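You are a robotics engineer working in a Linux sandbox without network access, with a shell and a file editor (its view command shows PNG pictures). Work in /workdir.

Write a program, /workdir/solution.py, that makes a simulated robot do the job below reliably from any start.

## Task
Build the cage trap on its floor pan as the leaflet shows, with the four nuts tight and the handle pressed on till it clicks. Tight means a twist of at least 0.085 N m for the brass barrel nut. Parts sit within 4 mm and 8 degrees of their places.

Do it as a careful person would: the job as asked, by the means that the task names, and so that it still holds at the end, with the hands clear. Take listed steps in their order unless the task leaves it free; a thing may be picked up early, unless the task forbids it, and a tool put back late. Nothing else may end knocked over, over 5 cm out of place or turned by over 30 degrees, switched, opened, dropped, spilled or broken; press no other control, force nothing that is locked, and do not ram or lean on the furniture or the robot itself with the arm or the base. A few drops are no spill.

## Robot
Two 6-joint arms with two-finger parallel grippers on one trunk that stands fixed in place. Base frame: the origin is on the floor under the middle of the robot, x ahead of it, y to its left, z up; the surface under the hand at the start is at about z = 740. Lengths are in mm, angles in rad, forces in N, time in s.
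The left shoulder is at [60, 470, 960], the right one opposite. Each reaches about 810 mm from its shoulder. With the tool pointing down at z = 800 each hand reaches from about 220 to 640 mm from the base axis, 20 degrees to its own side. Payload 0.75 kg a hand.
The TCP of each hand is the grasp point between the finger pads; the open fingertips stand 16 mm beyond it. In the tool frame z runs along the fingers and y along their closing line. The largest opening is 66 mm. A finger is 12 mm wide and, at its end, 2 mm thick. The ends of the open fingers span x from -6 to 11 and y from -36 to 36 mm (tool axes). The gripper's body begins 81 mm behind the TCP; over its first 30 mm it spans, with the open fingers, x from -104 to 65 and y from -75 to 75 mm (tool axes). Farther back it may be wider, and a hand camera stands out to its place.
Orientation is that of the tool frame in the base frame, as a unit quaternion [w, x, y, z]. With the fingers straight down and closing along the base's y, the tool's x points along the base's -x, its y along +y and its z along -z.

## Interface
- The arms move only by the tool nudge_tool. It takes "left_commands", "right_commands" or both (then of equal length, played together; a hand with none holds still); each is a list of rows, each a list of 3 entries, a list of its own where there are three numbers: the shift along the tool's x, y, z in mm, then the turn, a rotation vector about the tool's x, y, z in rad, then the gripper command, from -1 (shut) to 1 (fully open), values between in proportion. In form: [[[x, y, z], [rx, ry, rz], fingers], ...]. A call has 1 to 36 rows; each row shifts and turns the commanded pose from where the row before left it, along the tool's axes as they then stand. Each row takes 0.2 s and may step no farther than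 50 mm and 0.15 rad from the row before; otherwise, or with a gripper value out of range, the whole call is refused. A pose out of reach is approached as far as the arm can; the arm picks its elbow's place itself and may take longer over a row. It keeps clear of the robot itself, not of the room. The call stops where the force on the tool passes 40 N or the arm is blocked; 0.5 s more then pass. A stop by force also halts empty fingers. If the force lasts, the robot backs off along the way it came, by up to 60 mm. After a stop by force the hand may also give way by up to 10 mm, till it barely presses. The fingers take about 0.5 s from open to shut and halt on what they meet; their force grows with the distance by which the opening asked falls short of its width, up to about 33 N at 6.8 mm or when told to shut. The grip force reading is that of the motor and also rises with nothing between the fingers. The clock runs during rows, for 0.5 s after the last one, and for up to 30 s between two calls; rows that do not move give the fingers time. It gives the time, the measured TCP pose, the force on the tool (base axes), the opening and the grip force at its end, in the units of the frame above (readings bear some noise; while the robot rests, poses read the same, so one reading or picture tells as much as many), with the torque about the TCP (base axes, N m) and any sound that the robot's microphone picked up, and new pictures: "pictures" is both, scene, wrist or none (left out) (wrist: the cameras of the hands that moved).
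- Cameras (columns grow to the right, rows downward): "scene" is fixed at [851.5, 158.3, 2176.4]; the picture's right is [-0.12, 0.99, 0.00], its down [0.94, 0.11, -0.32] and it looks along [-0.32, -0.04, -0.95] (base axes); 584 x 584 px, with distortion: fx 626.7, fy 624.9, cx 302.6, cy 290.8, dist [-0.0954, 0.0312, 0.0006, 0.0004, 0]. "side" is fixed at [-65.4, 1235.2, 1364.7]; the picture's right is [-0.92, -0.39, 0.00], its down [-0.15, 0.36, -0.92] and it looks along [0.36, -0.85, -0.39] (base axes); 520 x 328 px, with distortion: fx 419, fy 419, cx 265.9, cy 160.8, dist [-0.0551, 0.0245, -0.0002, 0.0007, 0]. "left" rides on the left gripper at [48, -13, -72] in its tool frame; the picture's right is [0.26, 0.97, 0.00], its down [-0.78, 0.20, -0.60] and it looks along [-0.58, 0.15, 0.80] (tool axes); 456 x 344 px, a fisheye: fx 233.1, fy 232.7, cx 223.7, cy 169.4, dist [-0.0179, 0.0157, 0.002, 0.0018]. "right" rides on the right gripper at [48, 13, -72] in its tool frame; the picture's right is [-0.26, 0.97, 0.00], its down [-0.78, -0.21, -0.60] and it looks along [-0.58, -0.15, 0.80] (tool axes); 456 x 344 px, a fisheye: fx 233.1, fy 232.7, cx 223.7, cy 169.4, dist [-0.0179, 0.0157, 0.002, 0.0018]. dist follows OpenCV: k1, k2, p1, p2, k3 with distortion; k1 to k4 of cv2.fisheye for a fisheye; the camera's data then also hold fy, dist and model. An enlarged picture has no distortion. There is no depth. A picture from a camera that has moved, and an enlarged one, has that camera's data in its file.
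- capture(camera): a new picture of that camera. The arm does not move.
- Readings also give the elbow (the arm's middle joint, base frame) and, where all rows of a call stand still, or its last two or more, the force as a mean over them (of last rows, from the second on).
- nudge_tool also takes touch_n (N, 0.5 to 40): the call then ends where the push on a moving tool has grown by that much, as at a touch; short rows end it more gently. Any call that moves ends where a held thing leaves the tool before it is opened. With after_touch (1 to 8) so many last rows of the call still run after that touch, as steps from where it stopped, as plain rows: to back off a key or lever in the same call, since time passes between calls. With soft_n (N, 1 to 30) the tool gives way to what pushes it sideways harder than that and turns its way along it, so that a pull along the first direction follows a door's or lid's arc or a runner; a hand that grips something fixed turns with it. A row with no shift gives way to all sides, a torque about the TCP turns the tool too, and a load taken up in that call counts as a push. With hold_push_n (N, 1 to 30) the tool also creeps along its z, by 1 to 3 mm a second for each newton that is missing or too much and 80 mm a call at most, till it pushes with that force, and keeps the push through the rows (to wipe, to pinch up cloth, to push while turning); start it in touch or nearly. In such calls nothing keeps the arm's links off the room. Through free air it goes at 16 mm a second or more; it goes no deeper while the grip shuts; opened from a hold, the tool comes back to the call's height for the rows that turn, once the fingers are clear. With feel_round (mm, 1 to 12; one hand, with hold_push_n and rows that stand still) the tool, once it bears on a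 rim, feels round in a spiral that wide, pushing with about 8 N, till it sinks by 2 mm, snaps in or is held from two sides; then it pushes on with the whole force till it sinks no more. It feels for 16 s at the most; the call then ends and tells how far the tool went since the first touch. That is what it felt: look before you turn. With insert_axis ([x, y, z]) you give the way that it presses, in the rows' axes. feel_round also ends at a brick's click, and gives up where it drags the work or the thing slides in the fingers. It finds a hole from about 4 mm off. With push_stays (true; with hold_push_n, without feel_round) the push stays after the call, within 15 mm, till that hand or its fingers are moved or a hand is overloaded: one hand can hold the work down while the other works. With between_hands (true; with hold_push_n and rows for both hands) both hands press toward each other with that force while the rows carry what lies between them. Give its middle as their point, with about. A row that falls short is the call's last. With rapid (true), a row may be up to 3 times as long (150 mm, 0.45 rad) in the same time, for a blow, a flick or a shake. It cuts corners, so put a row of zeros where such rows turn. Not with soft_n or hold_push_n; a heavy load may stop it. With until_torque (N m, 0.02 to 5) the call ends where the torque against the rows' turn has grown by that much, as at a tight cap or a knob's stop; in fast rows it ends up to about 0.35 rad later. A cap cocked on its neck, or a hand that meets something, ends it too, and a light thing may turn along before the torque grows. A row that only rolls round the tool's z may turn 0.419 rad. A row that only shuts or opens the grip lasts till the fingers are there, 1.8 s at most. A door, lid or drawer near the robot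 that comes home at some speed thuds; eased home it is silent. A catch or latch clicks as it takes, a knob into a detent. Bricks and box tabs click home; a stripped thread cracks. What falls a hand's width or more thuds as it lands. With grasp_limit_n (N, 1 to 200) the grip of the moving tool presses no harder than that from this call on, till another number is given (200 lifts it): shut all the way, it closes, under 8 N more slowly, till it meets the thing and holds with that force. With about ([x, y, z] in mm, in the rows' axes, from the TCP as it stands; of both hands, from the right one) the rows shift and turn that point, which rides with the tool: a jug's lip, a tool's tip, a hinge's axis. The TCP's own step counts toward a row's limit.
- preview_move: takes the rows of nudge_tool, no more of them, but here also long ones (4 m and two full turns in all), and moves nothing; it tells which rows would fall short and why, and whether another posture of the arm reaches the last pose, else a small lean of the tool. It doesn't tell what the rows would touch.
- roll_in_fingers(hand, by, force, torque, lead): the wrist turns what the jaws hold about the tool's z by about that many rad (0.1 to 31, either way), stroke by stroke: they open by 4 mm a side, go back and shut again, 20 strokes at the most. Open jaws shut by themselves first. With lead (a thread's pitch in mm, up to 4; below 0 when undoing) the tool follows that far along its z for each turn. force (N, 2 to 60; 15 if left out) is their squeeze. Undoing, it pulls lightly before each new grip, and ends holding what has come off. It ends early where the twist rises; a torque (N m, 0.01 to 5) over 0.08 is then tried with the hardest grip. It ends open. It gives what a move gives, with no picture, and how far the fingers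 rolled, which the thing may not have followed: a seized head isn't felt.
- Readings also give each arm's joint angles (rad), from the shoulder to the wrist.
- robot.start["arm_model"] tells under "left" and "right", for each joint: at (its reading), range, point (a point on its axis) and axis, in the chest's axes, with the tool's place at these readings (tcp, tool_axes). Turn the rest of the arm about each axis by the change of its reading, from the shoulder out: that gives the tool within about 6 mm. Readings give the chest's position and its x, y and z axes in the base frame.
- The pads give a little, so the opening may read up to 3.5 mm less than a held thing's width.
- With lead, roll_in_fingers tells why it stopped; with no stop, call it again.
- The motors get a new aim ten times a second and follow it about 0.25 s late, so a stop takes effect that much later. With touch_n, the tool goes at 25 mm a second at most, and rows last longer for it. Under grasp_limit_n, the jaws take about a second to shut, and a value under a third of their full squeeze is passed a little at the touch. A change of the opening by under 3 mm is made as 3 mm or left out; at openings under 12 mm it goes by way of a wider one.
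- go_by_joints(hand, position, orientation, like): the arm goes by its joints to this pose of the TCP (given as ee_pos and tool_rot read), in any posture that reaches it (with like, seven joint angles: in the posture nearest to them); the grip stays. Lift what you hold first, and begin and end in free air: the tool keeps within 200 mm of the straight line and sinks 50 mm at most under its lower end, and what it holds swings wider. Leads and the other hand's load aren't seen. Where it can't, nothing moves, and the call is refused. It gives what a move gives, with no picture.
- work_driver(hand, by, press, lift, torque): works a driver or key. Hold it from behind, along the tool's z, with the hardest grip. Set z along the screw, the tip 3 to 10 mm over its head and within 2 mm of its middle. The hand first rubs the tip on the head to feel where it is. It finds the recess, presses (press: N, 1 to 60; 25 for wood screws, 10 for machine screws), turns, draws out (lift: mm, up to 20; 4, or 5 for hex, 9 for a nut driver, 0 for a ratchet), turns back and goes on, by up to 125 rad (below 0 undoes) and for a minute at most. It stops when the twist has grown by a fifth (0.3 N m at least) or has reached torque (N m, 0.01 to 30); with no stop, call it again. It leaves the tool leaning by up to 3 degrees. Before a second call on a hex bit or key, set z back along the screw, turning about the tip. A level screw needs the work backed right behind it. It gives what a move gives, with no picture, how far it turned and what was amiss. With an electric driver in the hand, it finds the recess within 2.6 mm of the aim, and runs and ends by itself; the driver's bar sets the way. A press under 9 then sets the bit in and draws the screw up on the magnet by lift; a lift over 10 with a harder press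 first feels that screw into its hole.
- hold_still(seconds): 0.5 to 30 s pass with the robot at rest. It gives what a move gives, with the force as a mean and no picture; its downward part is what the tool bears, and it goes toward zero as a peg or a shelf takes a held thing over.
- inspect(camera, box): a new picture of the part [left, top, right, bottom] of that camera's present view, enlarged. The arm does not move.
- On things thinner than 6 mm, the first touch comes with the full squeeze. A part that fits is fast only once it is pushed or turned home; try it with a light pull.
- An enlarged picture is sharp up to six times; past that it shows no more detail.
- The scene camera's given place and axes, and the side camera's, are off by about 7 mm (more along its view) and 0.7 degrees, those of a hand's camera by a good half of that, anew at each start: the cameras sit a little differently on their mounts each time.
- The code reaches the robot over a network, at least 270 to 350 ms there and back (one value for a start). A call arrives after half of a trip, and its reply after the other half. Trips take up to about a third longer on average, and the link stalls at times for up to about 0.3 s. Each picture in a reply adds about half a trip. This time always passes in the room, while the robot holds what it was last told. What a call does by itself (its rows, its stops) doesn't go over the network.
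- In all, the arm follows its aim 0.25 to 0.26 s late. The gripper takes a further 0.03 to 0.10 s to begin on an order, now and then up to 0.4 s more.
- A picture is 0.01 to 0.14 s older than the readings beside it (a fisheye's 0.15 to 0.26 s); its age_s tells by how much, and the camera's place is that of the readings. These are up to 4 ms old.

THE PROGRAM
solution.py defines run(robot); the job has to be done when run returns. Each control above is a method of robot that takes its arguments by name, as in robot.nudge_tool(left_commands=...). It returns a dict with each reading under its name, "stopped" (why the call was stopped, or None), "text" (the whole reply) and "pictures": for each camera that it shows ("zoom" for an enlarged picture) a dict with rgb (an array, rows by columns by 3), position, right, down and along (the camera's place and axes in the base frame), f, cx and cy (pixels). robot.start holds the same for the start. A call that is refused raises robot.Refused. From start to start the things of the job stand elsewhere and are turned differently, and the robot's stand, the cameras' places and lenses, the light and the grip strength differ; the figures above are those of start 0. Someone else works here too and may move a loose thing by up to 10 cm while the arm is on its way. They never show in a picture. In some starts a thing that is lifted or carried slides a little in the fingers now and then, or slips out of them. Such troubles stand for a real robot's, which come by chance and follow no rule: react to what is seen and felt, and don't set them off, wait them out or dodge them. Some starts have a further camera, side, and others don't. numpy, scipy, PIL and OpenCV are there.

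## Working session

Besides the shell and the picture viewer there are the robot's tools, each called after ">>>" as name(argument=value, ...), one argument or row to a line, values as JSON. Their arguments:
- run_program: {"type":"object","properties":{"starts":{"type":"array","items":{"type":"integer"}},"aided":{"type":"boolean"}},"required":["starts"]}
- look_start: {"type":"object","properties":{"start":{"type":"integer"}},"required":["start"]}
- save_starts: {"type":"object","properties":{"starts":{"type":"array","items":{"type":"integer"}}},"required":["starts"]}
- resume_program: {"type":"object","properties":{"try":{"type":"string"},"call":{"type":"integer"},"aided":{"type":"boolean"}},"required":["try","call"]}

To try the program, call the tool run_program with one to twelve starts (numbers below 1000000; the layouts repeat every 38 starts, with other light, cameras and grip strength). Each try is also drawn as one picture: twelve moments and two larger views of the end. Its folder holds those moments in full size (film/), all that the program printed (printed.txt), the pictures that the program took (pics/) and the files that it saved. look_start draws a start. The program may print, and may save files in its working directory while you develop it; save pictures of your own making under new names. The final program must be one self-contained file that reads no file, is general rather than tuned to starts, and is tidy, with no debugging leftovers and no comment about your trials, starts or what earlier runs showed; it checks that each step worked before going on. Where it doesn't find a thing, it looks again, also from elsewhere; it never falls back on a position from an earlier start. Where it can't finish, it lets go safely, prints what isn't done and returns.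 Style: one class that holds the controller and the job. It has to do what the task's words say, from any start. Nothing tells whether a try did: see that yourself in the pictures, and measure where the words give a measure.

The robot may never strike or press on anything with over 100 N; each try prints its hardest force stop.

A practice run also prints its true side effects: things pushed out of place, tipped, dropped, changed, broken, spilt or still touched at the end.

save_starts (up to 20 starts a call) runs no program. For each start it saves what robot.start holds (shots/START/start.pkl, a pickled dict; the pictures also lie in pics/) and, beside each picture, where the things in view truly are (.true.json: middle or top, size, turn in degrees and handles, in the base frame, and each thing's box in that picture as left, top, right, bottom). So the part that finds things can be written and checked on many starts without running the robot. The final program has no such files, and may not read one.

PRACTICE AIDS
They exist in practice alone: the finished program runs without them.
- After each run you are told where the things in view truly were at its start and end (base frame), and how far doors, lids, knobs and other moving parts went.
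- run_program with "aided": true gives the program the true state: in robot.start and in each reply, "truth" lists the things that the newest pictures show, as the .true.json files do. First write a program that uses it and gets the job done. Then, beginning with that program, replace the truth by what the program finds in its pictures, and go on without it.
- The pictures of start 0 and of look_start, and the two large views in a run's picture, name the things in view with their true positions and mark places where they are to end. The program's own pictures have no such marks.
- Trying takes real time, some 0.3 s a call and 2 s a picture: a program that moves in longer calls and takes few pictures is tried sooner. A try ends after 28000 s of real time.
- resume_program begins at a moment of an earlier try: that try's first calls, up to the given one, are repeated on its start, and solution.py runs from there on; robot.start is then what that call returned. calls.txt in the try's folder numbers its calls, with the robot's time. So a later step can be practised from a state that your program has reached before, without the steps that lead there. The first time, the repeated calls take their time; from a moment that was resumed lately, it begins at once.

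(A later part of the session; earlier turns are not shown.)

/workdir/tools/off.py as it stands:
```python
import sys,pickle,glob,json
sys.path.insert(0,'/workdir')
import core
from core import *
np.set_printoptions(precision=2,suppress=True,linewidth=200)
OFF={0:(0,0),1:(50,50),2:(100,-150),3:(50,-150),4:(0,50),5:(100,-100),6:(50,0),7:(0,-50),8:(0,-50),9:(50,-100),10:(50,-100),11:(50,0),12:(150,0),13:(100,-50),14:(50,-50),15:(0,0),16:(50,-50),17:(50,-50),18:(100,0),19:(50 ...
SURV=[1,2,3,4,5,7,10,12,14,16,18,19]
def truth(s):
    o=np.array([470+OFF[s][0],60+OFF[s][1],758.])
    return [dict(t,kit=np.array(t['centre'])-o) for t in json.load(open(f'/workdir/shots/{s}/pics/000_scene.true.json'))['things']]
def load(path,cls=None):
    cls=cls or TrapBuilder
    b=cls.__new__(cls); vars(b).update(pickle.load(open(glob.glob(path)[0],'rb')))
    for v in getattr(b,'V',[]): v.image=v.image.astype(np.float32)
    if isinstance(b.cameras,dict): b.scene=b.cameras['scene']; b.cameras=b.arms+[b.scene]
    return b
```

```bash
cd /workdir; cat dev/harness.py dev/job.py; cat tools/mock.py
```

```text
import os, pickle, time, traceback, sys
np.set_printoptions(precision=2, suppress=True, linewidth=200)
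START = int(os.getcwd().rsplit('start', 1)[1].split('_')[0]) if 'start' in os.getcwd() else -1


class Proxy:
    def __init__(self, robot):
        self._r = robot; self.start = robot.start; self.Refused = robot.Refused; self.n = 0; self.t = 0; self.truth = robot.start.get('truth')
        self.f = open('replies.txt', 'w')

    def __getattr__(self, k):
        def call(**kw):
            r = getattr(self._r, k)(**kw); self.n += 1; self.t = r.get('t', self.t)
            if r.get('truth'): self.truth = r['truth']
            extra = [l for l in r['text'].split('\n') if l and not l.startswith(('left_', 'right_', 't:', 'chest', 'truth'))]
            self.f.write(f"{self.n} {k} t={self.t} {' | '.join(extra)[:600]}\n"); self.f.flush()
            if k != 'inspect' and (r['stopped'] or r.get('heard')): log('SOUND', r['stopped'], r.get('heard'))
            return r
        return call


OBS = open('obs.pkl', 'wb'); MOV = open('mov.pkl', 'wb'); LOG = open('log.txt', 'w'); T0 = time.time(); PX = None
def log(*a):
    print(f"[{PX.n if PX else 0} t{PX.t if PX else 0:.0f} w{time.time()-T0:.0f}]", *[round(float(x), 2) if isinstance(x, (float, np.floating)) else x for x in a], file=LOG, flush=True)


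class Dev(TrapBuilder):
    shot = 0

    def __init__(self, robot):
        global PX
        PX = Proxy(robot)
        super().__init__(PX)

    def draw(self, views, form, pose, solids, tag, before=None):
        ims = []
        state = self.random.bit_generator.state
        for v in views:
            im = np.ascontiguousarray(v.image[:, :, ::-1].astype(np.uint8))
            if form is not None:
                for p, col in ((before, (255, 255, 0)), (pose, (0, 0, 255))):
                    if p is not None:
                        for u, w in self.outline(v, form, p, solids).pixels: cv2.circle(im, (int(u * 16), int(w * 16)), 10, col, -1, cv2.LINE_AA, 4)
            cv2.putText(im, f'{PX.n} {tag} {v.camera.name}', (3, 12), 0, .45, (0, 255, 255), 1)
            ims.append(cv2.resize(im, (456 * im.shape[1] // im.shape[0], 456), interpolation=cv2.INTER_AREA))
        self.random.bit_generator.state = state
        os.makedirs('dbg', exist_ok=True); Dev.shot += 1
        if ims: cv2.imwrite(f'dbg/{PX.n:04d}_{Dev.shot:03d}_{tag.split()[0]}.jpg', np.hstack(ims), [1, 88])

    def register(self, views):
        p0 = views[0].pose; ok = super().register(views); f = self.lastfit
        log('register', views[0].camera.name, ok, 'match', f.match, f.count, 'step', f.step * [1, 1, 1, 1e3, 1e3, 1e3], 'moved', between(p0, views[0].pose) * [1, 1, 1, 1e3, 1e3, 1e3])
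        self.draw(views, self.jig.shape, np.eye(4), self.kit_solids(self.jig), 'reg %.2f' % f.match)
        return ok

    def save(self, tag):
        d = {k: v for k, v in vars(self).items() if k not in ('robot', 'lastfit', 'fitlog', 'lastviews')}
        d['reply'] = {k: v for k, v in self.reply.items() if k != 'pictures'}
        os.makedirs('state', exist_ok=True); pickle.dump(d, open(f'state/{PX.n:04d}_{tag}.pkl', 'wb')); log('saved', tag)

    def load(self, path):
        vars(self).update(pickle.load(open(path, 'rb')))
        forms = {f.name: f for f, _, _ in leaflet()}
        for p in self.parts + self.seats: p.shape = forms[p.shape.name]
        for s, new in zip(self.seats, [s for _, _, seats in leaflet() for s in seats]): vars(s).update(vars(new))
        self.jig.shape = jig(); self.note(self.robot.start)

    def true(self, part):
        """True centre (kit frame) of the nearest like thing."""
        if not PX.truth: return None
        if not hasattr(self, 'origin'):
            o = shift([60, 470, 960])[:3, 3] - self.arms[0].base[:3, 3]
            self.origin = np.r_[np.round((o[:2] - [470, 60]) / 50) * 50 + [470, 60], 758]
        c = [np.array(t.get('centre', t.get('top'))) - self.origin for t in PX.truth if part.shape.name.split()[-1] in t['name']]
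        m = apply(part.pose, part.shape.middle)
        return min(c, key=lambda v: norm(v - m)) if c else None

    def force(self, arm):
        return np.array(self.reply[arm.name + '_ft_force']), np.array(self.reply[arm.name + '_wrist_torque'])

    def pictures(self, *a, **k):
        self.lastviews = super().pictures(*a, **k); return self.lastviews

    fitlog = []

    def align(self, *a, **k):
        self.lastfit = super().align(*a, **k); self.fitlog = self.fitlog[-3:] + [self.lastfit]; return self.lastfit

    def observe(self, part, cameras, *a):
        p0 = part.pose; ok = super().observe(part, cameras, *a); who = sys._getframe(1).f_code.co_name; ms = ' '.join('%.2f' % f.match for f in self.fitlog)
        log('observe', who, part.shape.name, ok, 'match', ms, self.lastfit.count, 'step', (between(p0 @ shift(part.shape.middle), part.pose @ shift(part.shape.middle)) * MM).round(1),
            'at', apply(part.pose, part.shape.middle).round(1), 'true', self.true(part))
        self.draw(self.lastviews, part.shape, part.pose, self.kit_solids(part), f'{who} {part.shape.name} {ms}')
        views = [varied(v, image=cv2.imencode('.jpg', v.image.astype(np.uint8), [1, 96])[1], maps={}, camera=v.camera.name) for v in self.lastviews]
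        pickle.dump(dict(n=PX.n, who=who, name=part.shape.name, before=p0, after=part.pose, ok=ok, args=a, views=views, solids=self.kit_solids(part), true=self.true(part)), OBS); OBS.flush()
        return ok

    def survey(self):
        super().survey()
        for p in self.parts:
            if not p.home: log('  part', p.shape.name, None if p.pose is None else (p.pose[:3, 3], p.pose[:3, 2]))

    def next_move(self, seat):
        t = time.process_time(); m = super().next_move(seat)
        log('PLAN', m.part.shape.name, m.arm.name, 'pinch', apply(m.hold.pose, PINCH), 'z', (m.part.pose @ m.hold.pose)[:3, 2], '->', 'air' if m.place.aloft else '', m.place.pose[:3, 3],
            (m.place.pose @ m.hold.pose)[:3, 2], 'q', self.solve(m.arm, m.place.pose @ m.hold.pose), 'drop', m.place.drop, 'cost', m.cost, 'room', m.hold.room, 'cpu', time.process_time() - t)
        return m

    def follow(self, arm, postures, *a, **k):
        q0, c0 = arm.joints, arm.command; super().follow(arm, postures, *a, **k)
        pickle.dump(dict(n=PX.n, arm=arm.name, q0=q0, c0=c0, postures=postures, q=arm.joints, c=arm.command, k=k, mass=arm.held.shape.mass if arm.held else 0, x=arm.miss.copy(), who=sys._getframe(1).f_code.co_name), MOV); MOV.flush()
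        who = '<'.join(f.name for f in traceback.extract_stack()[-2:-6:-1] if f.name not in ('advance', 'assemble', 'carry', 'run', 'build'))
        P = shift(PINCH); miss = between(self.tool(arm, postures[-1]) @ P, self.tool(arm) @ P) * MM
        log('   ', arm.name[0], who, len(postures), 'at', apply(self.tool(arm), PINCH).round(1), 'miss', miss.round(1), 'F', *self.force(arm), 'o', arm.opening,
            *(('part', arm.held.pose[:3, 3].round(1)) if arm.held else ()))

    def shut(self, arm, *a, **k):
        try: super().shut(arm, *a, **k)
        finally: log('shut', arm.name, a, arm.opening, self.reply[arm.name + '_finger_force'], 'F', *self.force(arm))

    def recover(self, *a):
        log('RECOVER', traceback.format_exc().split('\n')[-2]); super().recover(*a)

    def advance(self, seat):
        if time.time() - T0 > 5400 or sum(s.failures for s in self.seats) > 16: raise ValueError('dev limit')
        if not seat.moves and not seat.failures: log('=====', seat.shape.name, seat.pose[:3, 3])
        super().advance(seat)
        if seat.done: self.save(seat.shape.name.split()[-1])


MM = np.array([1, 1, 1, 1e3, 1e3, 1e3])
def run(robot):
    b = Dev(robot)
    try:
        b.build()
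    except Exception:
        log(traceback.format_exc()); print(traceback.format_exc()[-300:])
    log('END')
"""Kinematic mock: planner, routing and reach on given layouts (no physics, no pictures)."""
from off import *
import time,traceback,os
VERB=os.environ.get('V')
class Robot:
    class Refused(Exception): pass
    def __init__(s):
        s.q={'left':np.array([.8,-.25,1.85,0,1.5,0]),'right':np.array([-.8,-.25,1.85,0,1.5,0])}; s.cmd={k:chain(v)[-1] for k,v in s.q.items()}; s.open={'left':66,'right':66}; s.t=0; s.n=0; s.width=0; s.pics=0
        s.start=s.reply(); s.start['pictures']={k:dict(position=[0,0,0],right=[1,0,0],down=[0,1,0],along=[0,0,1]) for k in('scene','left','right')}
    def reply(s):
        r=dict(stopped=None,heard='snap',t=s.t)
        for k,q in s.q.items():
            sd=1 if k=='left' else -1; T=shift([60,470*sd,960])@chain(q)[-1]
            r[k+'_ee_pos']=T[:3,3]; r[k+'_tool_rot']=np.roll(Rotation.from_matrix(T[:3,:3]).as_quat(),1); r[k+'_joint angles']=np.insert(q*[-sd,1,1,-sd,1,-sd],2,0); r[k+'_opening']=s.open[k]
            r[k+'_ft_force']=r[k+'_wrist_torque']=[0,0,0]; r[k+'_finger_force']=30
        return r
    def nudge_tool(s,left_commands=None,right_commands=None,rapid=False,**kw):
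        for k,rows in(('left',left_commands),('right',right_commands)):
            for d,w,g in rows or []:
                assert norm(d)<=50*(1+2*rapid) and norm(w)<=.15*(1+2*rapid) and abs(g)<=1 and len(rows)<=36,(d,w,g)
                s.cmd[k]=s.cmd[k]@motion(np.r_[d,w]); c=unchain(s.cmd[k]); tq=gravity_torque(c,0.02); c=c+SAG*tq; f=STICTION+STICTION_GAIN*abs(tq)
                assert abs(c-s.q[k]).max()<1.0,(c,s.q[k])
                s.q[k]=np.clip(s.q[k],c-f,c+f); o=max((g+1)*33,s.width-1) if g>-1 or s.open[k]>s.width else s.open[k]
                if g==-1 and 'grasp_limit_n' not in kw: o=s.open[k]
                s.t+=.2+.4*(o!=s.open[k] and not any(d)); s.open[k]=o
        s.t+=.85; s.n+=1; return s.reply()
class B(TrapBuilder):
    def observe(self,part,cams,*a): self.robot.pics+=len(cams); self.robot.t+=.5*len(cams); return True
    def shut(self,arm,width,sq): self.robot.width=width; super().shut(arm,width,sq)
    def survey(self): raise RuntimeError('survey')
    def track_jig(self): pass
    def synchronise(self,arm,q): pass
    def next_move(self,seat):
        if seat is not getattr(self,'cur',None):
            self.trace+=', ' if getattr(self,'cur',None) and self.cur.shape is seat.shape else ' |'+seat.shape.name.split()[-1][:4]; self.cur=seat
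        t=time.process_time(); m=super().next_move(seat); self.tplan+=time.process_time()-t; part=m.part
        self.trace+=f" {m.arm.name[0].upper()}{'' if m.place.seat else 'air' if m.place.aloft else 'down'}{m.place.drop or ''}{'~%.2f/%.1f'%(norm(between(m.hold.pose,m.hold.approach.pose)[3:]),m.hold.approach.room) if m.hold.approach else ''}"+('' if part.shape is seat.shape else f'[{part.shape.name}]')
        if VERB: print('   plan',part.shape.name,m.arm.name,'cost %.1f'%m.cost,'cpu %.1f'%(time.process_time()-t),'pinch',apply(m.hold.pose,PINCH),'z',(part.pose@m.hold.pose)[:3,2],'->',m.place.pose[:3,3],(m.place.pose@m.hold.pose)[:3,2],self.solve(m.arm,m.place.pose@m.hold.pose))
        return m
    def route(self,*a,**k):
        t=time.process_time(); r=super().route(*a,**k); self.troute+=time.process_time()-t; return r
    tplan=troute=0
    def tighten(self,part,rod):
        part.pose=rise(NUT_SEAT+8-apply(part.pose,part.shape.middle)[2])@part.pose; super().tighten(part,rod)
    flip=True
    def wring(self,*a): super().wring(*a); self.flip=not self.flip; return self.flip
    def best_stroke(self,seat):
        r=super().best_stroke(seat); self.trace+=f" ({r[0].name[0]}{np.ptp(r[2]):.1f}/{np.degrees(np.arccos(-r[1].pose[2,2])):.0f})"; return r
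    def recover(self):
        e=f' ERR[{sys.exc_info()[1]}]'.replace('there is no way to bring the ','no way ').replace(' to its place','')
        if 'no way' in e and not self.trace.rstrip('+').endswith(e) and os.environ.get('WHY'): why(self,next(s for s in self.seats if not s.done))
        self.trace+='+' if self.trace.rstrip('+').endswith(e) else e
        if VERB: traceback.print_exc()
        if os.environ.get('DUMP'):
            tb=sys.exc_info()[2]
            while tb.tb_next: tb=tb.tb_next
            pickle.dump((self,{k:v for k,v in tb.tb_frame.f_locals.items() if isinstance(v,(np.ndarray,Record,float,int))}),open(os.environ['DUMP'],'wb')); sys.exit()
        super().recover()
def room(b,arm,form,place,hold,play,solids):
    solids=solids+placed(place.pose,form.solids)
    q=b.solve(arm,b.stations(place.pose@hold.pose,b.lift(place))); pts,g=b.hand_points(arm,hold.width+play); out=[]
    for i,qq in enumerate(q):
        P=apply(b.tool(arm,qq),pts); d=distance(solids,P)-g; k=d.argmin(); out.append((round(float(d[k]),1),i,pts[k],P[k]))
    return round(float(min(b.clearance(arm,q,solids,hold.width+play,limit=1).min(),100*b.leeway(q).min())),1),min(out,key=lambda o:o[0]),round(float(b.leeway(q).min()),2)
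def why(b,seat):
    form=seat.shape; part=b.spares(form)[0]; solids=b.kit_solids(part)+b.scenery
    print('WHY',form.name,part.pose[:3,3],'z',part.pose[:3,2],'y',part.pose[:3,1])
    for pl,lean in((part,LEAN),(b.goals(seat)[len(form.drops)-1],form.lean)):
        e=b.efforts(form,[pl],form.grasps,lean); rs=[(room(b,b.arms[a],form,pl,form.grasps[g],7,solids),int(a),(pl.pose@form.grasps[g].pose)[:3,2],apply(form.grasps[g].pose,PINCH)) for a,_,g in ranked(e)]
        print('   reachable',len(rs),'min shortfall',[shortfall(inv(a.base)@pl.pose@np.array([g.pose for g in form.grasps])).min().round() for a in b.arms])
        for r in sorted(rs,key=lambda r:-r[0][0])[:2]: print('     ',r)
def loose_for(s,b,rng):
    L=pickle.load(open('/workdir/v/loose2.pkl','rb'))
    if s in (1,2,4,7,10,14,16,19): return L[s]
    out=[]
    if s<20:
        for t in truth(s):
            for n in('nut','bait cup'):
                if t['name'].endswith(n): out.append((n,shift([*t['kit'][:2],float(ground(t['kit']))])))
    return out
def trial(s,off=None):
    rng=np.random.default_rng(s); r=Robot(); b=B(r); dx,dy=off or OFF[s%20]; to_kit=shift([-470.-dx,-60-dy,-758]); b.scenery=ROOM+placed(to_kit,STAND); b.trace=''
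    st=load('/workdir/runs/014_start1/state/*cal.pkl')
    for a,o in zip(b.arms,st.arms):
        a.base=to_kit@a.nominal_base@motion(rng.normal(0,[6,6,6,.005,.005,.005])); a.zero=rng.normal(0,[.015,.008,.01,.045,.03,.05]); a.mount=o.nominal_mount
    L=loose_for(s,b,rng)
    for p in b.parts:
        k=next((k for k,(n,_) in enumerate(L) if n==p.shape.name),None)
        if p.pose is None and k is not None: p.pose=L.pop(k)[1]
    for p in b.parts:
        while p.pose is None:
            far=rng.random()<.2 and p.shape.name!='nut'
            xy=[rng.uniform(85,150),rng.uniform(-150,150)] if far else [rng.uniform(-225,-30),rng.uniform(-430,60)]
            rests=p.shape.rests; edge=ground(np.array(xy))<0
            R=turn(Z,rng.uniform(0,7))@(np.eye(4) if not edge or rng.random()<.4 else turn(Y,rng.choice([-1,1])*np.pi/2) if p.shape.name!='bait cup' else np.eye(4))
            T=shift([*xy,0])@R@shift(-p.shape.paint.mean(0)); P=apply(T,p.shape.skin)
            if len(set(ground(apply(T,p.shape.paint))))>1: continue
            T=rise((ground(P)-P[:,2]).max())@T
            if apply(T,p.shape.skin)[:,2].min()<ground(np.array(xy))+1 and distance(b.kit_solids()[1:]+ROOM[1:],apply(T,p.shape.skin)).min()>14: p.pose=T
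    t0=time.time(); ok=True
    for a in b.arms: b.note(r.reply()); a.command=a.joints; b.park(a)
    while True:
        try: b.assemble(); break
        except RuntimeError as e:
            ok=False; b.trace+=f' FAIL[{e}]'; seat=next(s for s in b.seats if not s.done)
            p=seat.part or next((a.held for a in b.arms if a.held),None) or b.spares(seat.shape)[0]; p.pose=seat.pose; seat.part=p; seat.done=True
            for a in b.arms: a.held=None; b.loosen(a,66)
    print(s,(dx,dy),'OK' if ok else 'FAILED',f'sim {r.t:.0f} calls {r.n} pics {r.pics} cpu {time.time()-t0:.0f} plan {b.tplan:.0f} route {b.troute:.0f}',b.trace,flush=True)
if __name__=='__main__':
    for a in sys.argv[1:]:
        v=[int(x) for x in a.split(',')]; trial(v[0],v[1:] or None)
```

```bash
cd /workdir; cat src/d_vision.py src/e_calib.py src/f_find.py
```

```text
    # ------------------------------------------------------------ pictures

    def camera_pose(self, camera, joints=None):
        return (self.tool(camera, joints) if camera.moves else camera.base) @ camera.mount

    @staticmethod
    def raw_pixels(camera, local):
        """Where points of a camera's frame lie in its whole picture."""
        lens = camera.lens
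        angle = np.arctan2(norm(local[..., :2], axis=-1, keepdims=True), local[..., 2:])
        radius = angle if lens.get("model") == "fisheye" else np.tan(np.minimum(angle, 1.0))
        k1, k2 = lens.get("dist", (0, 0))[:2]
        radius = radius * (1 + k1 * radius ** 2 + k2 * radius ** 4)
        return unit(local[..., :2]) * radius * lens["f"] + [lens["cx"], lens["cy"]]

    def look(self, camera, points, margin=12.0):
        """An enlarged picture of these points and a margin (mm) round them, or None if they are out of view."""
        if camera.moves and time.process_time() > self.read_at + 1:  # a resting arm creeps
            self.note(self.robot.hold_still(seconds=0.5))
        local = apply(inv(self.camera_pose(camera)), points)
        size = np.array(camera.lens["rgb"].shape[1::-1])
        pixels, border = self.raw_pixels(camera, local), margin * camera.lens["f"] / norm(local, axis=1).mean()
        low, high = np.clip([pixels.min(0) - border, pixels.max(0) + border], 0, size)
        if (high - low).min() < 1.2 * border:
            return None
        side = np.clip((high - low).max(), size.max() / 6, 250 if camera.moves else size.min())
        corner = np.clip((low + high - side) / 2, 0, size - side)
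        picture = self.robot.inspect(camera=camera.name, box=[int(v) for v in (*corner, *(corner + side))])
        return self.new_view(camera, picture["pictures"]["zoom"])

    def pictures(self, cameras, points, margin=12.0):
        return [view for view in (self.look(camera, points, margin) for camera in cameras) if view]

    def new_view(self, camera, picture):
        """A picture with its camera's pose and with the arms as they stood in it."""
        arms = [each for arm in self.arms for each in self.arm_solids(arm, lens=arm is not camera)]
        return Record(camera=camera, joints=camera.joints, pose=self.camera_pose(camera), arms=arms, maps={},
                      image=picture["rgb"].astype(np.float32), focal=picture["f"],
                      centre=np.array([picture["cx"], picture["cy"]]) - 0.5, size=np.array(picture["rgb"].shape[1::-1]))

    @staticmethod
    def project(view, points, pose=np.eye(4)):
        local = apply(inv(view.pose) @ pose, points)
        return local[..., :2] / np.maximum(local[..., 2:], 1) * view.focal + view.centre

    def outline(self, view, form, pose, solids):
        """The edge points of a shape that a view should show, with their pixels and normals."""
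        eye = view.pose[:3, 3]
        points, tangents = apply(pose, form.edges[:, :3]), form.edges[:, 3:6] @ pose[:3, :3].T
        points = points + form.edges[:, 6:] * unit(np.cross(tangents, eye - points))
        pixels = self.project(view, points)
        normals = unit(self.project(view, points + 0.1 * tangents) - pixels)[:, ::-1] * [-1, 1]
        slants = np.round(np.arctan2(normals[:, 1], normals[:, 0]) * 8 / np.pi).astype(int) % 8
        keep = np.flatnonzero(((pixels > 5) & (pixels < view.size - 6)).all(1))
        keep = self.random.permutation(keep)[:3000]
        keep = keep[~hidden(solids + view.arms + placed(pose, form.solids), points[keep], eye)]
        cells = (pixels[keep] // 4) @ [8, 8000] + slants[keep]
        keep = keep[np.sort(np.unique(cells, return_index=True)[1])]
        return Record(view=view, points=points[keep], pixels=pixels[keep], normals=normals[keep], slants=slants[keep])

    @staticmethod
    def edge_map(view, blur):
        """For eight directions, how much more edge there is near each pixel than around it."""
        if not view.maps:
            image = cv2.GaussianBlur(view.image, (0, 0), 0.9)
            across, down = cv2.Sobel(image, -1, 1, 0) / 4, cv2.Sobel(image, -1, 0, 1) / 4
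            xx, xy, yy = (across * across).sum(2), (across * down).sum(2), (down * down).sum(2)
            strength = np.clip((np.sqrt(xx + yy) - 5) / 25, 0, 1)
            view.maps[0] = [np.float32(strength * ((c * c * xx + 2 * c * s * xy + s * s * yy) / (xx + yy + 1e-3)) ** 4)
                            for c, s in ((np.cos(a), np.sin(a)) for a in np.arange(8, dtype=np.float32) * np.pi / 8)]
        if blur not in view.maps:
            near = [cv2.GaussianBlur(layer, (0, 0), blur) for layer in view.maps[0]]
            window = (8 * blur + 9,) * 2
            view.maps[blur] = np.array([layer - cv2.blur(layer, window) for layer in near]) * np.hypot(1, blur / 1.5)
            view.maps[blur][:, [0, -1]] = view.maps[blur][:, :, [0, -1]] = 0
        return view.maps[blur]

    def rate(self, outlines, motions, blur, count=160):
        """How well the outlines lie on edges after each motion."""
        total = np.zeros(len(motions))
        for line in outlines:
            pixels = self.project(line.view, line.points[:count], motions)
            pixels = np.clip(pixels + 0.5, 0, line.view.size - 1).astype(int)
            values = self.edge_map(line.view, blur)[line.slants[:count], pixels[..., 1], pixels[..., 0]]
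            total += values.sum(1) * max(1, len(line.points) / count)
        return total / max(sum(len(line.points) for line in outlines), 20)

    @staticmethod
    def slopes(line, pivot):
        """How many pixels each edge point moves along its normal for each component of a step."""
        local = apply(inv(line.view.pose), line.points)
        ahead = -(line.normals * local[:, :2]).sum(1) / local[:, Z]
        slope = (np.c_[line.normals, ahead] * line.view.focal / local[:, 2:]) @ line.view.pose[:3, :3].T
        return np.c_[slope, np.cross(line.points - pivot, slope)]

    @staticmethod
    def crossings(line, reach):
        """The offsets (pixels) and strengths of the edges along each point's normal."""
        steps = np.arange(-reach - 2, reach + 3)
        tangents = line.normals[:, None, ::-1] * [1, -1]
        track = line.pixels[:, None] + steps[:, None] * line.normals[:, None]
        strips = np.array([cv2.remap(line.view.image, np.float32(track + side * tangents), None, cv2.INTER_LINEAR,
                                     borderMode=cv2.BORDER_REPLICATE) for side in (-2, 0, 2)])
        change = norm(strips.mean(0)[:, 2:] - strips.mean(0)[:, :-2], axis=2)
        before, peak, after = change[:, :-2], change[:, 1:-1], change[:, 2:]
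        askew = norm(strips[2] - strips[0], axis=2)[:, 2:-2]
        is_peak = (peak > before) & (peak >= after)
        offsets = steps[2:-2] + is_peak * 0.5 * (before - after) / np.minimum(before - 2 * peak + after, -1e-6)
        return offsets, is_peak * np.clip((peak - 0.7 * askew - 4) / 20, 0, 1)

    def hunt(self, outlines, pivot, prior):
        """The step within a prior that lays the outlines on edges best, by a narrowing random search."""
        root = np.linalg.cholesky(prior)
        slopes = np.concatenate([self.slopes(line, pivot) for line in outlines]) @ root
        _, widths, axes = np.linalg.svd(slopes / np.sqrt(len(slopes)), full_matrices=False)
        best, reach = np.zeros((1, 6)), np.full(6, 1.2)
        for blur in [size for size in (8, 4, 2) if size < widths[0] / 2] + [2, 1, 1]:
            count = int(np.clip(60 * np.prod(np.maximum(reach * widths / blur, 1)), 600, 12000))
            tries = np.r_[best, best[np.arange(count) % len(best)] + self.random.normal(size=(count, 6)) * reach]
            scores = np.concatenate([self.rate(outlines, motion(batch @ axes @ root.T, pivot), blur)
                                     for batch in np.array_split(tries, 1 + count // 1500)])
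            best = tries[np.argsort(0.002 * (tries ** 2).sum(1) - scores)[:6 * blur]]
            reach = np.minimum(0.9 * blur / (widths + 1e-9), 0.6)
        return best[0] @ axes @ root.T

    def align(self, views, form, pose, prior, solids, pivot=None, search=True):
        """Fits a shape's pose to the edges in the views; the prior is that of a step about the pivot."""
        pivot = apply(pose, form.middle) if pivot is None else pivot
        fit = Record(pose=pose, step=np.zeros(6), match=0.0, count=0, information=np.zeros((6, 6)), covariance=prior)
        for blur in [None] * search + [2.0, 1.1, 0.8]:
            outlines = [self.outline(view, form, fit.pose, solids) for view in views]
            outlines = [line for line in outlines if len(line.points) > 8]
            if not outlines:
                break
            if blur is None:
                fit.step = self.hunt(outlines, pivot, prior)
            else:
                self.refine(fit, outlines, pivot + fit.step[:3], prior, blur)
            fit.pose = motion(fit.step, pivot) @ pose
        return fit

    def refine(self, fit, outlines, pivot, prior, blur):
        """Improves a fit by least squares over the edges near its outlines, weighted by how near they are."""
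        slopes = np.concatenate([self.slopes(line, pivot) for line in outlines])
        offsets, strengths = np.concatenate([self.crossings(line, int(3 * blur + 1)) for line in outlines], 1)
        offsets += (slopes @ fit.step)[:, None]
        trust = min(1.0, 60 / len(slopes))  # neighbouring points share their errors
        for _ in range(8):
            weights = strengths * np.exp(-0.5 * ((offsets - (slopes @ fit.step)[:, None]) / blur) ** 2)
            weights /= weights.sum(1, keepdims=True) + 0.15
            fit.information = trust * slopes.T @ (slopes * weights.sum(1, keepdims=True)) / blur ** 2
            fit.covariance = inv(fit.information + inv(prior))
            fit.step = fit.covariance @ (trust * slopes.T @ (weights * offsets).sum(1) / blur ** 2)
        fit.match, fit.count = weights.sum() / len(slopes), len(slopes)

    # ------------------------------------------------------------ calibration

    def sensitivity(self, camera, joints):
        """How a camera's pose changes with the errors of its base, its joints' zeros and its mount."""
        pose = self.camera_pose(camera, joints)
        pivots, axes = hinges(self.frames(camera, joints)) if camera.moves else np.zeros((2, 6, 3))
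        pivots, axes = np.r_[[camera.base[:3, 3]] * 3, pivots], np.r_[np.eye(3), axes]
        turns = np.c_[np.cross(axes, pose[:3, 3] - pivots), axes]
        return np.c_[np.eye(6, 3), turns.T, np.kron(np.eye(2), pose[:3, :3])]

    def camera_doubt(self, camera, joints):
        slopes = self.sensitivity(camera, joints)
        return slopes @ camera.covariance @ slopes.T + JITTER

    def register(self, views):
        """Fits the jig in views from one standpoint, and recalibrates their camera if it is found."""
        camera, pose = views[0].camera, views[0].pose
        prior = 2 * self.camera_doubt(camera, views[0].joints)
        fit = self.align(views, self.jig.shape, np.eye(4), prior, self.kit_solids(self.jig), pose[:3, 3])
        if fit.match < MATCH or fit.count < 150:
            return False
        weight = np.linalg.solve(np.eye(6) + fit.information @ JITTER, fit.information)
        measured = np.linalg.solve(fit.information + inv(spread(50, 0.3)), inv(fit.covariance) @ fit.step)
        camera.sightings.append((views[0].joints, inv(motion(measured, pose[:3, 3])) @ pose, weight))
        self.recalibrate(camera)
        for view in views:
            view.pose = self.camera_pose(camera, view.joints)
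        return True

    def recalibrate(self, camera):
        """Finds the errors that explain all of a camera's sightings best, discounting stray ones."""
        for round_ in range(6):
            information, pull = np.diag(camera.doubt ** -2), -camera.error / camera.doubt ** 2
            for joints, pose, weight in camera.sightings:
                miss, slopes = between(self.camera_pose(camera, joints), pose), self.sensitivity(camera, joints)
                if round_ > 1:
                    weight = weight / (1 + miss @ weight @ miss / 30)
                information += slopes.T @ weight @ slopes
                pull += slopes.T @ weight @ miss
            camera.covariance = inv(information)
            camera.error = camera.error + camera.covariance @ pull
            camera.base = motion(camera.error[:6], camera.nominal_base[:3, 3]) @ camera.nominal_base
            camera.zero, camera.mount = camera.error[6:12], camera.nominal_mount @ motion(camera.error[12:])

    def find_jig(self):
        """Swings the arms aside, searches the table for the jig and moves the origin of all poses to it."""
        for arm in self.arms:
            self.synchronise(arm, np.array([0.8 * arm.side, -0.25, 1.85, 0, 1.5, 0]))
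        middle = shift([550, 0, 740 - TABLE])
        steps = grid(np.arange(-200, 201, 10), np.arange(-300, 301, 10), [0], [0], [0], np.arange(-0.4, 0.41, 0.04))
        for _ in range(3):
            view = self.look(self.scene, apply(middle, self.jig.shape.corners), 200)
            lines = [self.outline(view, self.jig.shape, middle, [])]
            motions = motion(steps, middle[:3, 3])
            scores = np.concatenate([self.rate(lines, batch, 2, 300) for batch in np.array_split(motions, 60)])
            guess = motions[scores.argmax()] @ middle
            fit = self.align([view], self.jig.shape, guess, spread([10, 10, 20], 0.02), [])
            if fit.match > 0.45:
                break
        else:
            raise RuntimeError("the jig is not to be seen")
        eye = self.scene.base[:3, 3]
        yaw = np.arctan2(fit.pose[Y, X], fit.pose[X, X])
        self.scenery = STAND
        self.rebase(shift(apply(inv(fit.pose), eye)) @ turn(Z, -yaw) @ shift(-eye))
        self.scenery += ROOM

    def rebase(self, change):
        """Moves the robot, its cameras and the room in the kit frame."""
        self.scenery = placed(change, self.scenery)
        for camera in self.cameras:
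            camera.base, camera.nominal_base = change @ camera.base, change @ camera.nominal_base
            camera.sightings = [(joints, change @ pose, weight) for joints, pose, weight in camera.sightings]
        self.note(self.reply)

    def track_jig(self):
        """Keeps the origin on the jig, in case that has been pushed."""
        views = self.pictures([self.scene], self.jig.shape.corners, 40)
        stayed, moved = (self.align(views, self.jig.shape, np.eye(4), spread([mm, mm, 0.01], [1e-5, 1e-5, mm / 400]),
                                    self.kit_solids(self.jig)) for mm in (0.02, 12))
        if moved.match > max(stayed.match + 0.04, MATCH) and not is_near(moved.pose, np.eye(4), 1, 0.004):
            self.rebase(inv(moved.pose))

    def vantages(self, arm, target, ranges, elevations, count=1500):
        """Random postures from which the hand's camera has a point ahead of the fingers."""
        draw = self.random.uniform
        sights = (shift(target) @ turn(Z, draw(-np.pi, np.pi, count)) @ turn(Y, np.pi / 2 + draw(*elevations, count))
                  @ rise(-draw(*ranges, count)) @ turn(Z, draw(-np.pi, np.pi, count)))
        postures = self.solve(arm, sights @ turn(X, -0.38) @ inv(arm.mount))
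        return postures[self.leeway(postures) > 0.1]

    def calibrate(self, arm):
        """Looks at the pan from postures that tell most about the arm's errors, till these are known."""
        pan = grid((-85, 85), (-145, 145), (0, 100))
        for _ in range(20):
            if len(arm.sightings) == 9:
                return
            postures = self.vantages(arm, [0, 0, 30], (250, 380), (0.6, 1.5))[:80]
            doubts = np.array([self.camera_doubt(arm, joints) for joints in postures])
            worth = np.linalg.slogdet(doubts + 4 * JITTER)[1] - 0.6 * abs(postures - arm.joints).max(1)
            margin = 50.0 if len(arm.sightings) < 3 else 25.0
            for joints in postures[np.argsort(-worth)]:
                room = self.clearance(arm, joints, self.obstacles(arm), WIDE, limit=margin + 1)[0]
                if room > margin and (stops := self.route(arm, joints, margin=margin)):
                    self.traverse(arm, stops)
                    self.register([self.look(arm, pan)])
                    break
        raise RuntimeError(f"the {arm.name} arm could not be calibrated")


    # ------------------------------------------------------------ finding parts

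    def observe(self, part, cameras, prior, upset, pivot=None):
        """Updates a part's pose from new pictures of these cameras, or else of all; False if they don't show it.

        The prior tells how far off it usually is, the upset how much farther it may have been pushed or have sunk.
        It may also have turned about its own axis.
        """
        form, solids = part.shape, self.kit_solids(part)
        views = self.pictures(cameras, apply(part.pose, form.corners), 18)
        best = self.align(views, form, part.pose, prior, solids, pivot)

        def better(fit):
            return fit if fit.match * min(fit.count / max(best.count, 1), 1) ** 0.5 > best.match + 0.025 else best

        for depth in (0, 0.15, 0.3):
            best = better(self.align(views, form, shift(-depth * upset[Z, :3]) @ part.pose, prior + upset, solids, pivot))
        for pose in best.pose @ form.twins:
            best = better(self.align(views, form, pose, prior + spread(0, [0, 0, 0.25], pose), solids, pose[:3, 3]))
        if best.count < 100 or best.match < MATCH + 0.15 * self.lacks_colour(views, form, best.pose, solids):
            return len(cameras) < len(self.cameras) and self.observe(part, self.cameras, prior, upset, pivot)
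        part.pose = best.pose @ turn(Z, form.round * between(best.pose, part.pose)[3:] @ best.pose[:3, Z])
        return True

    def colours(self, view, points):
        """A view's colours at these points; black outside it."""
        pixels = np.float32(self.project(view, points)).reshape(-1, points.shape[-2], 2)
        return cv2.remap(view.image, pixels, None, cv2.INTER_LINEAR).reshape(points.shape)

    def has_colour(self, view, points, colour):
        red, green, blue = np.moveaxis(self.colours(view, points) * view.camera.balance, -1, 0)
        low, high = np.transpose(colour)
        measures = np.stack([(red + 3) / (green + 3), (green + 3) / (blue + 3), green], -1)
        return ((measures > low) & (measures < high)).all(-1)

    def lacks_colour(self, views, form, pose, solids):
        """Whether the views show hardly any of a part's colour where they should. Bare metal may have any."""
        points = apply(pose, form.paint)
        seen = [self.colours(view, points).any(1) & ~hidden(solids + view.arms, points, view.pose[:3, 3]) for view in views]
        coloured = [self.has_colour(view, points, form.colour) for view in views]
        return form.colour is not GREY and np.sum(coloured, where=seen) < 0.22 * np.sum(seen)

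    def relief(self):
        """The points of a level grid, each on top of whatever is known to be there."""
        points = grid(*[np.arange(*span, CELL) for span in FIELD], [0]).reshape(np.ptp(FIELD[X]) // CELL, -1, 3)
        points[..., Z] = ground(points)
        tops = skin(grown(self.kit_solids()[1:], -0.4), CELL)
        np.maximum.at(points[..., Z], cells(tops), tops[:, Z])
        return points

    def spots(self, views, form, relief):
        """The places where the views agree on a part's colour, above all those where no known body explains it."""
        points = relief + [0, 0, min(np.ptp(form.corners, axis=0).min() / 2, 13)]
        for view in views:
            board = self.colours(view, points)[relief[..., Z] == 0]
            if board.any(1).sum() > 3000:
                view.camera.balance = BOARD_COLOUR / np.median(board[board.any(1)], axis=0)
        masks = np.array([self.has_colour(view, points, form.colour) for view in views])
        some, kin = masks.any(0), (form.colour, GREY if form.colour is BLACK else None)
        known = grown(self.kit_solids(), 1)
        alike = grown(self.kit_solids(*[part for part in self.parts if part.shape.colour not in kin])[1:], 1.5)
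        votes, voters = 0, 0.5
        for view, mask in zip(views, masks):
            eye = view.pose[:3, 3]
            seen = self.colours(view, points).any(2)[some] & ~hidden(known + view.arms, points[some], eye)
            votes += (mask[some] & seen) * (1 - 0.5 * hidden(alike, 2 * points[some] - eye, eye))
            voters += seen
        cover, spots = np.zeros(some.shape), []
        cover[some] = votes / voters
        cover = cv2.GaussianBlur(cover, (0, 0), 2)
        while cover.max() > 0.25 and len(spots) < 8:
            spots.append(points[np.unravel_index(cover.argmax(), cover.shape)])
            cover[norm((points - spots[-1])[..., :2], axis=2) < 12 + 0.5 * np.ptp(form.paint, axis=0).max()] = 0
        return spots

    def coloured_share(self, views, form, poses):
        """How much of a part has its colour in the views, for each pose."""
        shares = [self.has_colour(view, apply(poses, form.paint[::2]), form.colour).mean(-1) for view in views]
        return np.sort(shares, axis=0)[-2:].mean(0)

    @staticmethod
    def landings(relief, points, pivot, offsets):
        """The motions that shift a body by each offset and let it sink onto the relief: level, and tipped if it may tip."""
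        points = points[np.argsort(points[:, Z])[:len(points) // 2:1 + len(points) // 100]]
        under, slopes = points + offsets[:, None], grid(*[np.array([0, 1, -1, 2, -2, 3, -3]) / 10] * 2)
        floors = np.maximum(relief[..., Z][cells(under)] - points[:, Z], ground(under) - points[0, Z])
        lifts = (np.float32(floors[:, None]) - np.float32(slopes @ (points - pivot)[:, :2].T)).max(2)
        heights = lifts + 3 * norm(slopes, axis=1)
        k, tip = np.nonzero((heights == heights.min(1, keepdims=True)) | ~slopes.any(1))
        return motion(np.c_[offsets[k, :2], lifts[k, tip], slopes[tip, Y], -slopes[tip, X], 0 * k], pivot)

    def recognise(self, views, form, spot, relief):
        """The best fit of a part that rests somehow near a spot."""
        reach, solids, guesses = 9 + 0.35 * np.ptp(form.paint, axis=0).max(), self.kit_solids(), []
        offsets = grid(*[np.linspace(-reach, reach, 27)] * 2, [0])
        for rest in form.rests:
            pose = shift(spot - apply(rest, form.paint.mean(0))) @ rest
            motions = self.landings(relief, apply(pose, form.skin), spot, offsets)
            motions = motions[np.argsort(-self.coloured_share(views, form, motions @ pose))[:120]]
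            scores = self.rate([self.outline(view, form, pose, []) for view in views], motions, 2, 80)
            guesses.append((scores.max(), motions[scores.argmax()] @ pose))
        fits = [self.align(views, form, pose, self.resting_prior(pose), solids)
                for _, pose in sorted(guesses, key=lambda guess: -guess[0])[:2 + len(guesses) // 25]]
        for fit in fits:
            fit.match *= min(1, self.coloured_share(views, form, fit.pose) / 0.5, fit.count / 40)
        return max(fits, key=lambda fit: fit.match * fit.count ** 0.3 * (1.06 if is_upright(fit.pose) else 1))

    @staticmethod
    def resting_prior(pose):
        return spread([2, 2, 0.15], [0.003, 0.003, 0.06]) if is_upright(pose) else spread(2, 0.09)

    def survey(self):
        """Looks over the board for the parts whose places are not known, and closely where one may be."""
        tiles, views = [grid((-250, 190), (y - 170, y + 170), (0, 30)) for y in (-320, 0, 320)], []
        for camera in self.cameras:
            own = [view for view in (self.look(camera, tile) for tile in tiles) if view]
            views += own if own and self.register(own) else []
        for form in {part.shape.name: part.shape for part in self.parts if part.pose is None}.values():
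            for spot in self.spots(views, form, relief := self.relief()):
                missing = [part for part in self.parts if part.shape is form and part.pose is None]
                close = self.pictures(self.cameras, spot[None], 12 + np.ptp(form.corners, axis=0).max()) if missing else []
                if close and (fit := self.recognise(close, form, spot, relief)).match > MATCH:
                    missing[0].pose = fit.pose

    def seek(self, form):
        """Searches from ever new standpoints for the parts whose places are not known, longest for those of one shape."""
        while missing := [part.shape.name for part in self.parts if part.pose is None]:
            if self.searches >= 3 and form.name not in missing:
                return
            if self.searches >= 8:
                raise RuntimeError(f"a {form.name} is nowhere to be seen")
            for arm in self.arms:
                if self.searches:
                    self.watch(arm, grid((-200, 120), arm.side * np.array([0, 400]), [20]), self.random.normal(size=3),
                               (380, 520), (0.7, 1.4), stay=False)
                else:
                    self.park(arm)
            self.searches += 1
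            self.survey()
        self.searches = 0

    def spares(self, form=None):
        """The parts, or those of one shape, that have been found and are in no seat yet."""
        return [part for part in self.parts if part.shape is (form or part.shape) and part.pose is not None
                and not any(seat.part is part for seat in self.seats)]

    def watch(self, arm, points, axis, ranges=(220, 400), elevations=(0.15, 0.8), keep_off=(), stay=True):
        """Brings an idle arm's camera to where it sees these points well, if possible along an axis."""
        other, target = self.other(arm), points.mean(0)
        screens = self.kit_solids(other.held) + self.arm_solids(other)
        solids = self.obstacles(arm) + [each for joints in keep_off for each in self.arm_solids(other, joints)]
        postures = np.r_[[arm.joints], self.vantages(arm, target, ranges, elevations, 3000)[:50]]
        cameras = self.camera_pose(arm, postures)
        sights = target - cameras[:, :3, 3]
        worth = np.array([1 - hidden(screens, points, eye).mean() for eye in cameras[:, :3, 3]])
        worth *= (0.7 + abs(unit(sights) @ unit(axis))) * np.minimum(380 / norm(sights, axis=1), 1)
        worth[0] *= 1.5 * stay * (unit(sights[0]) @ (cameras[0] @ turn(X, 0.38))[:3, Z] > 0.95)
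        for joints in postures[np.argsort(0.1 * abs(postures - arm.joints).max(1) - worth)]:
            if self.clearance(arm, joints, solids, WIDE, limit=26)[0] < 25:
                continue
            if (joints == arm.joints).all():
                return
            if stops := self.route(arm, joints, attempts=10):
                self.traverse(arm, stops)
                return
        self.park(arm)
```

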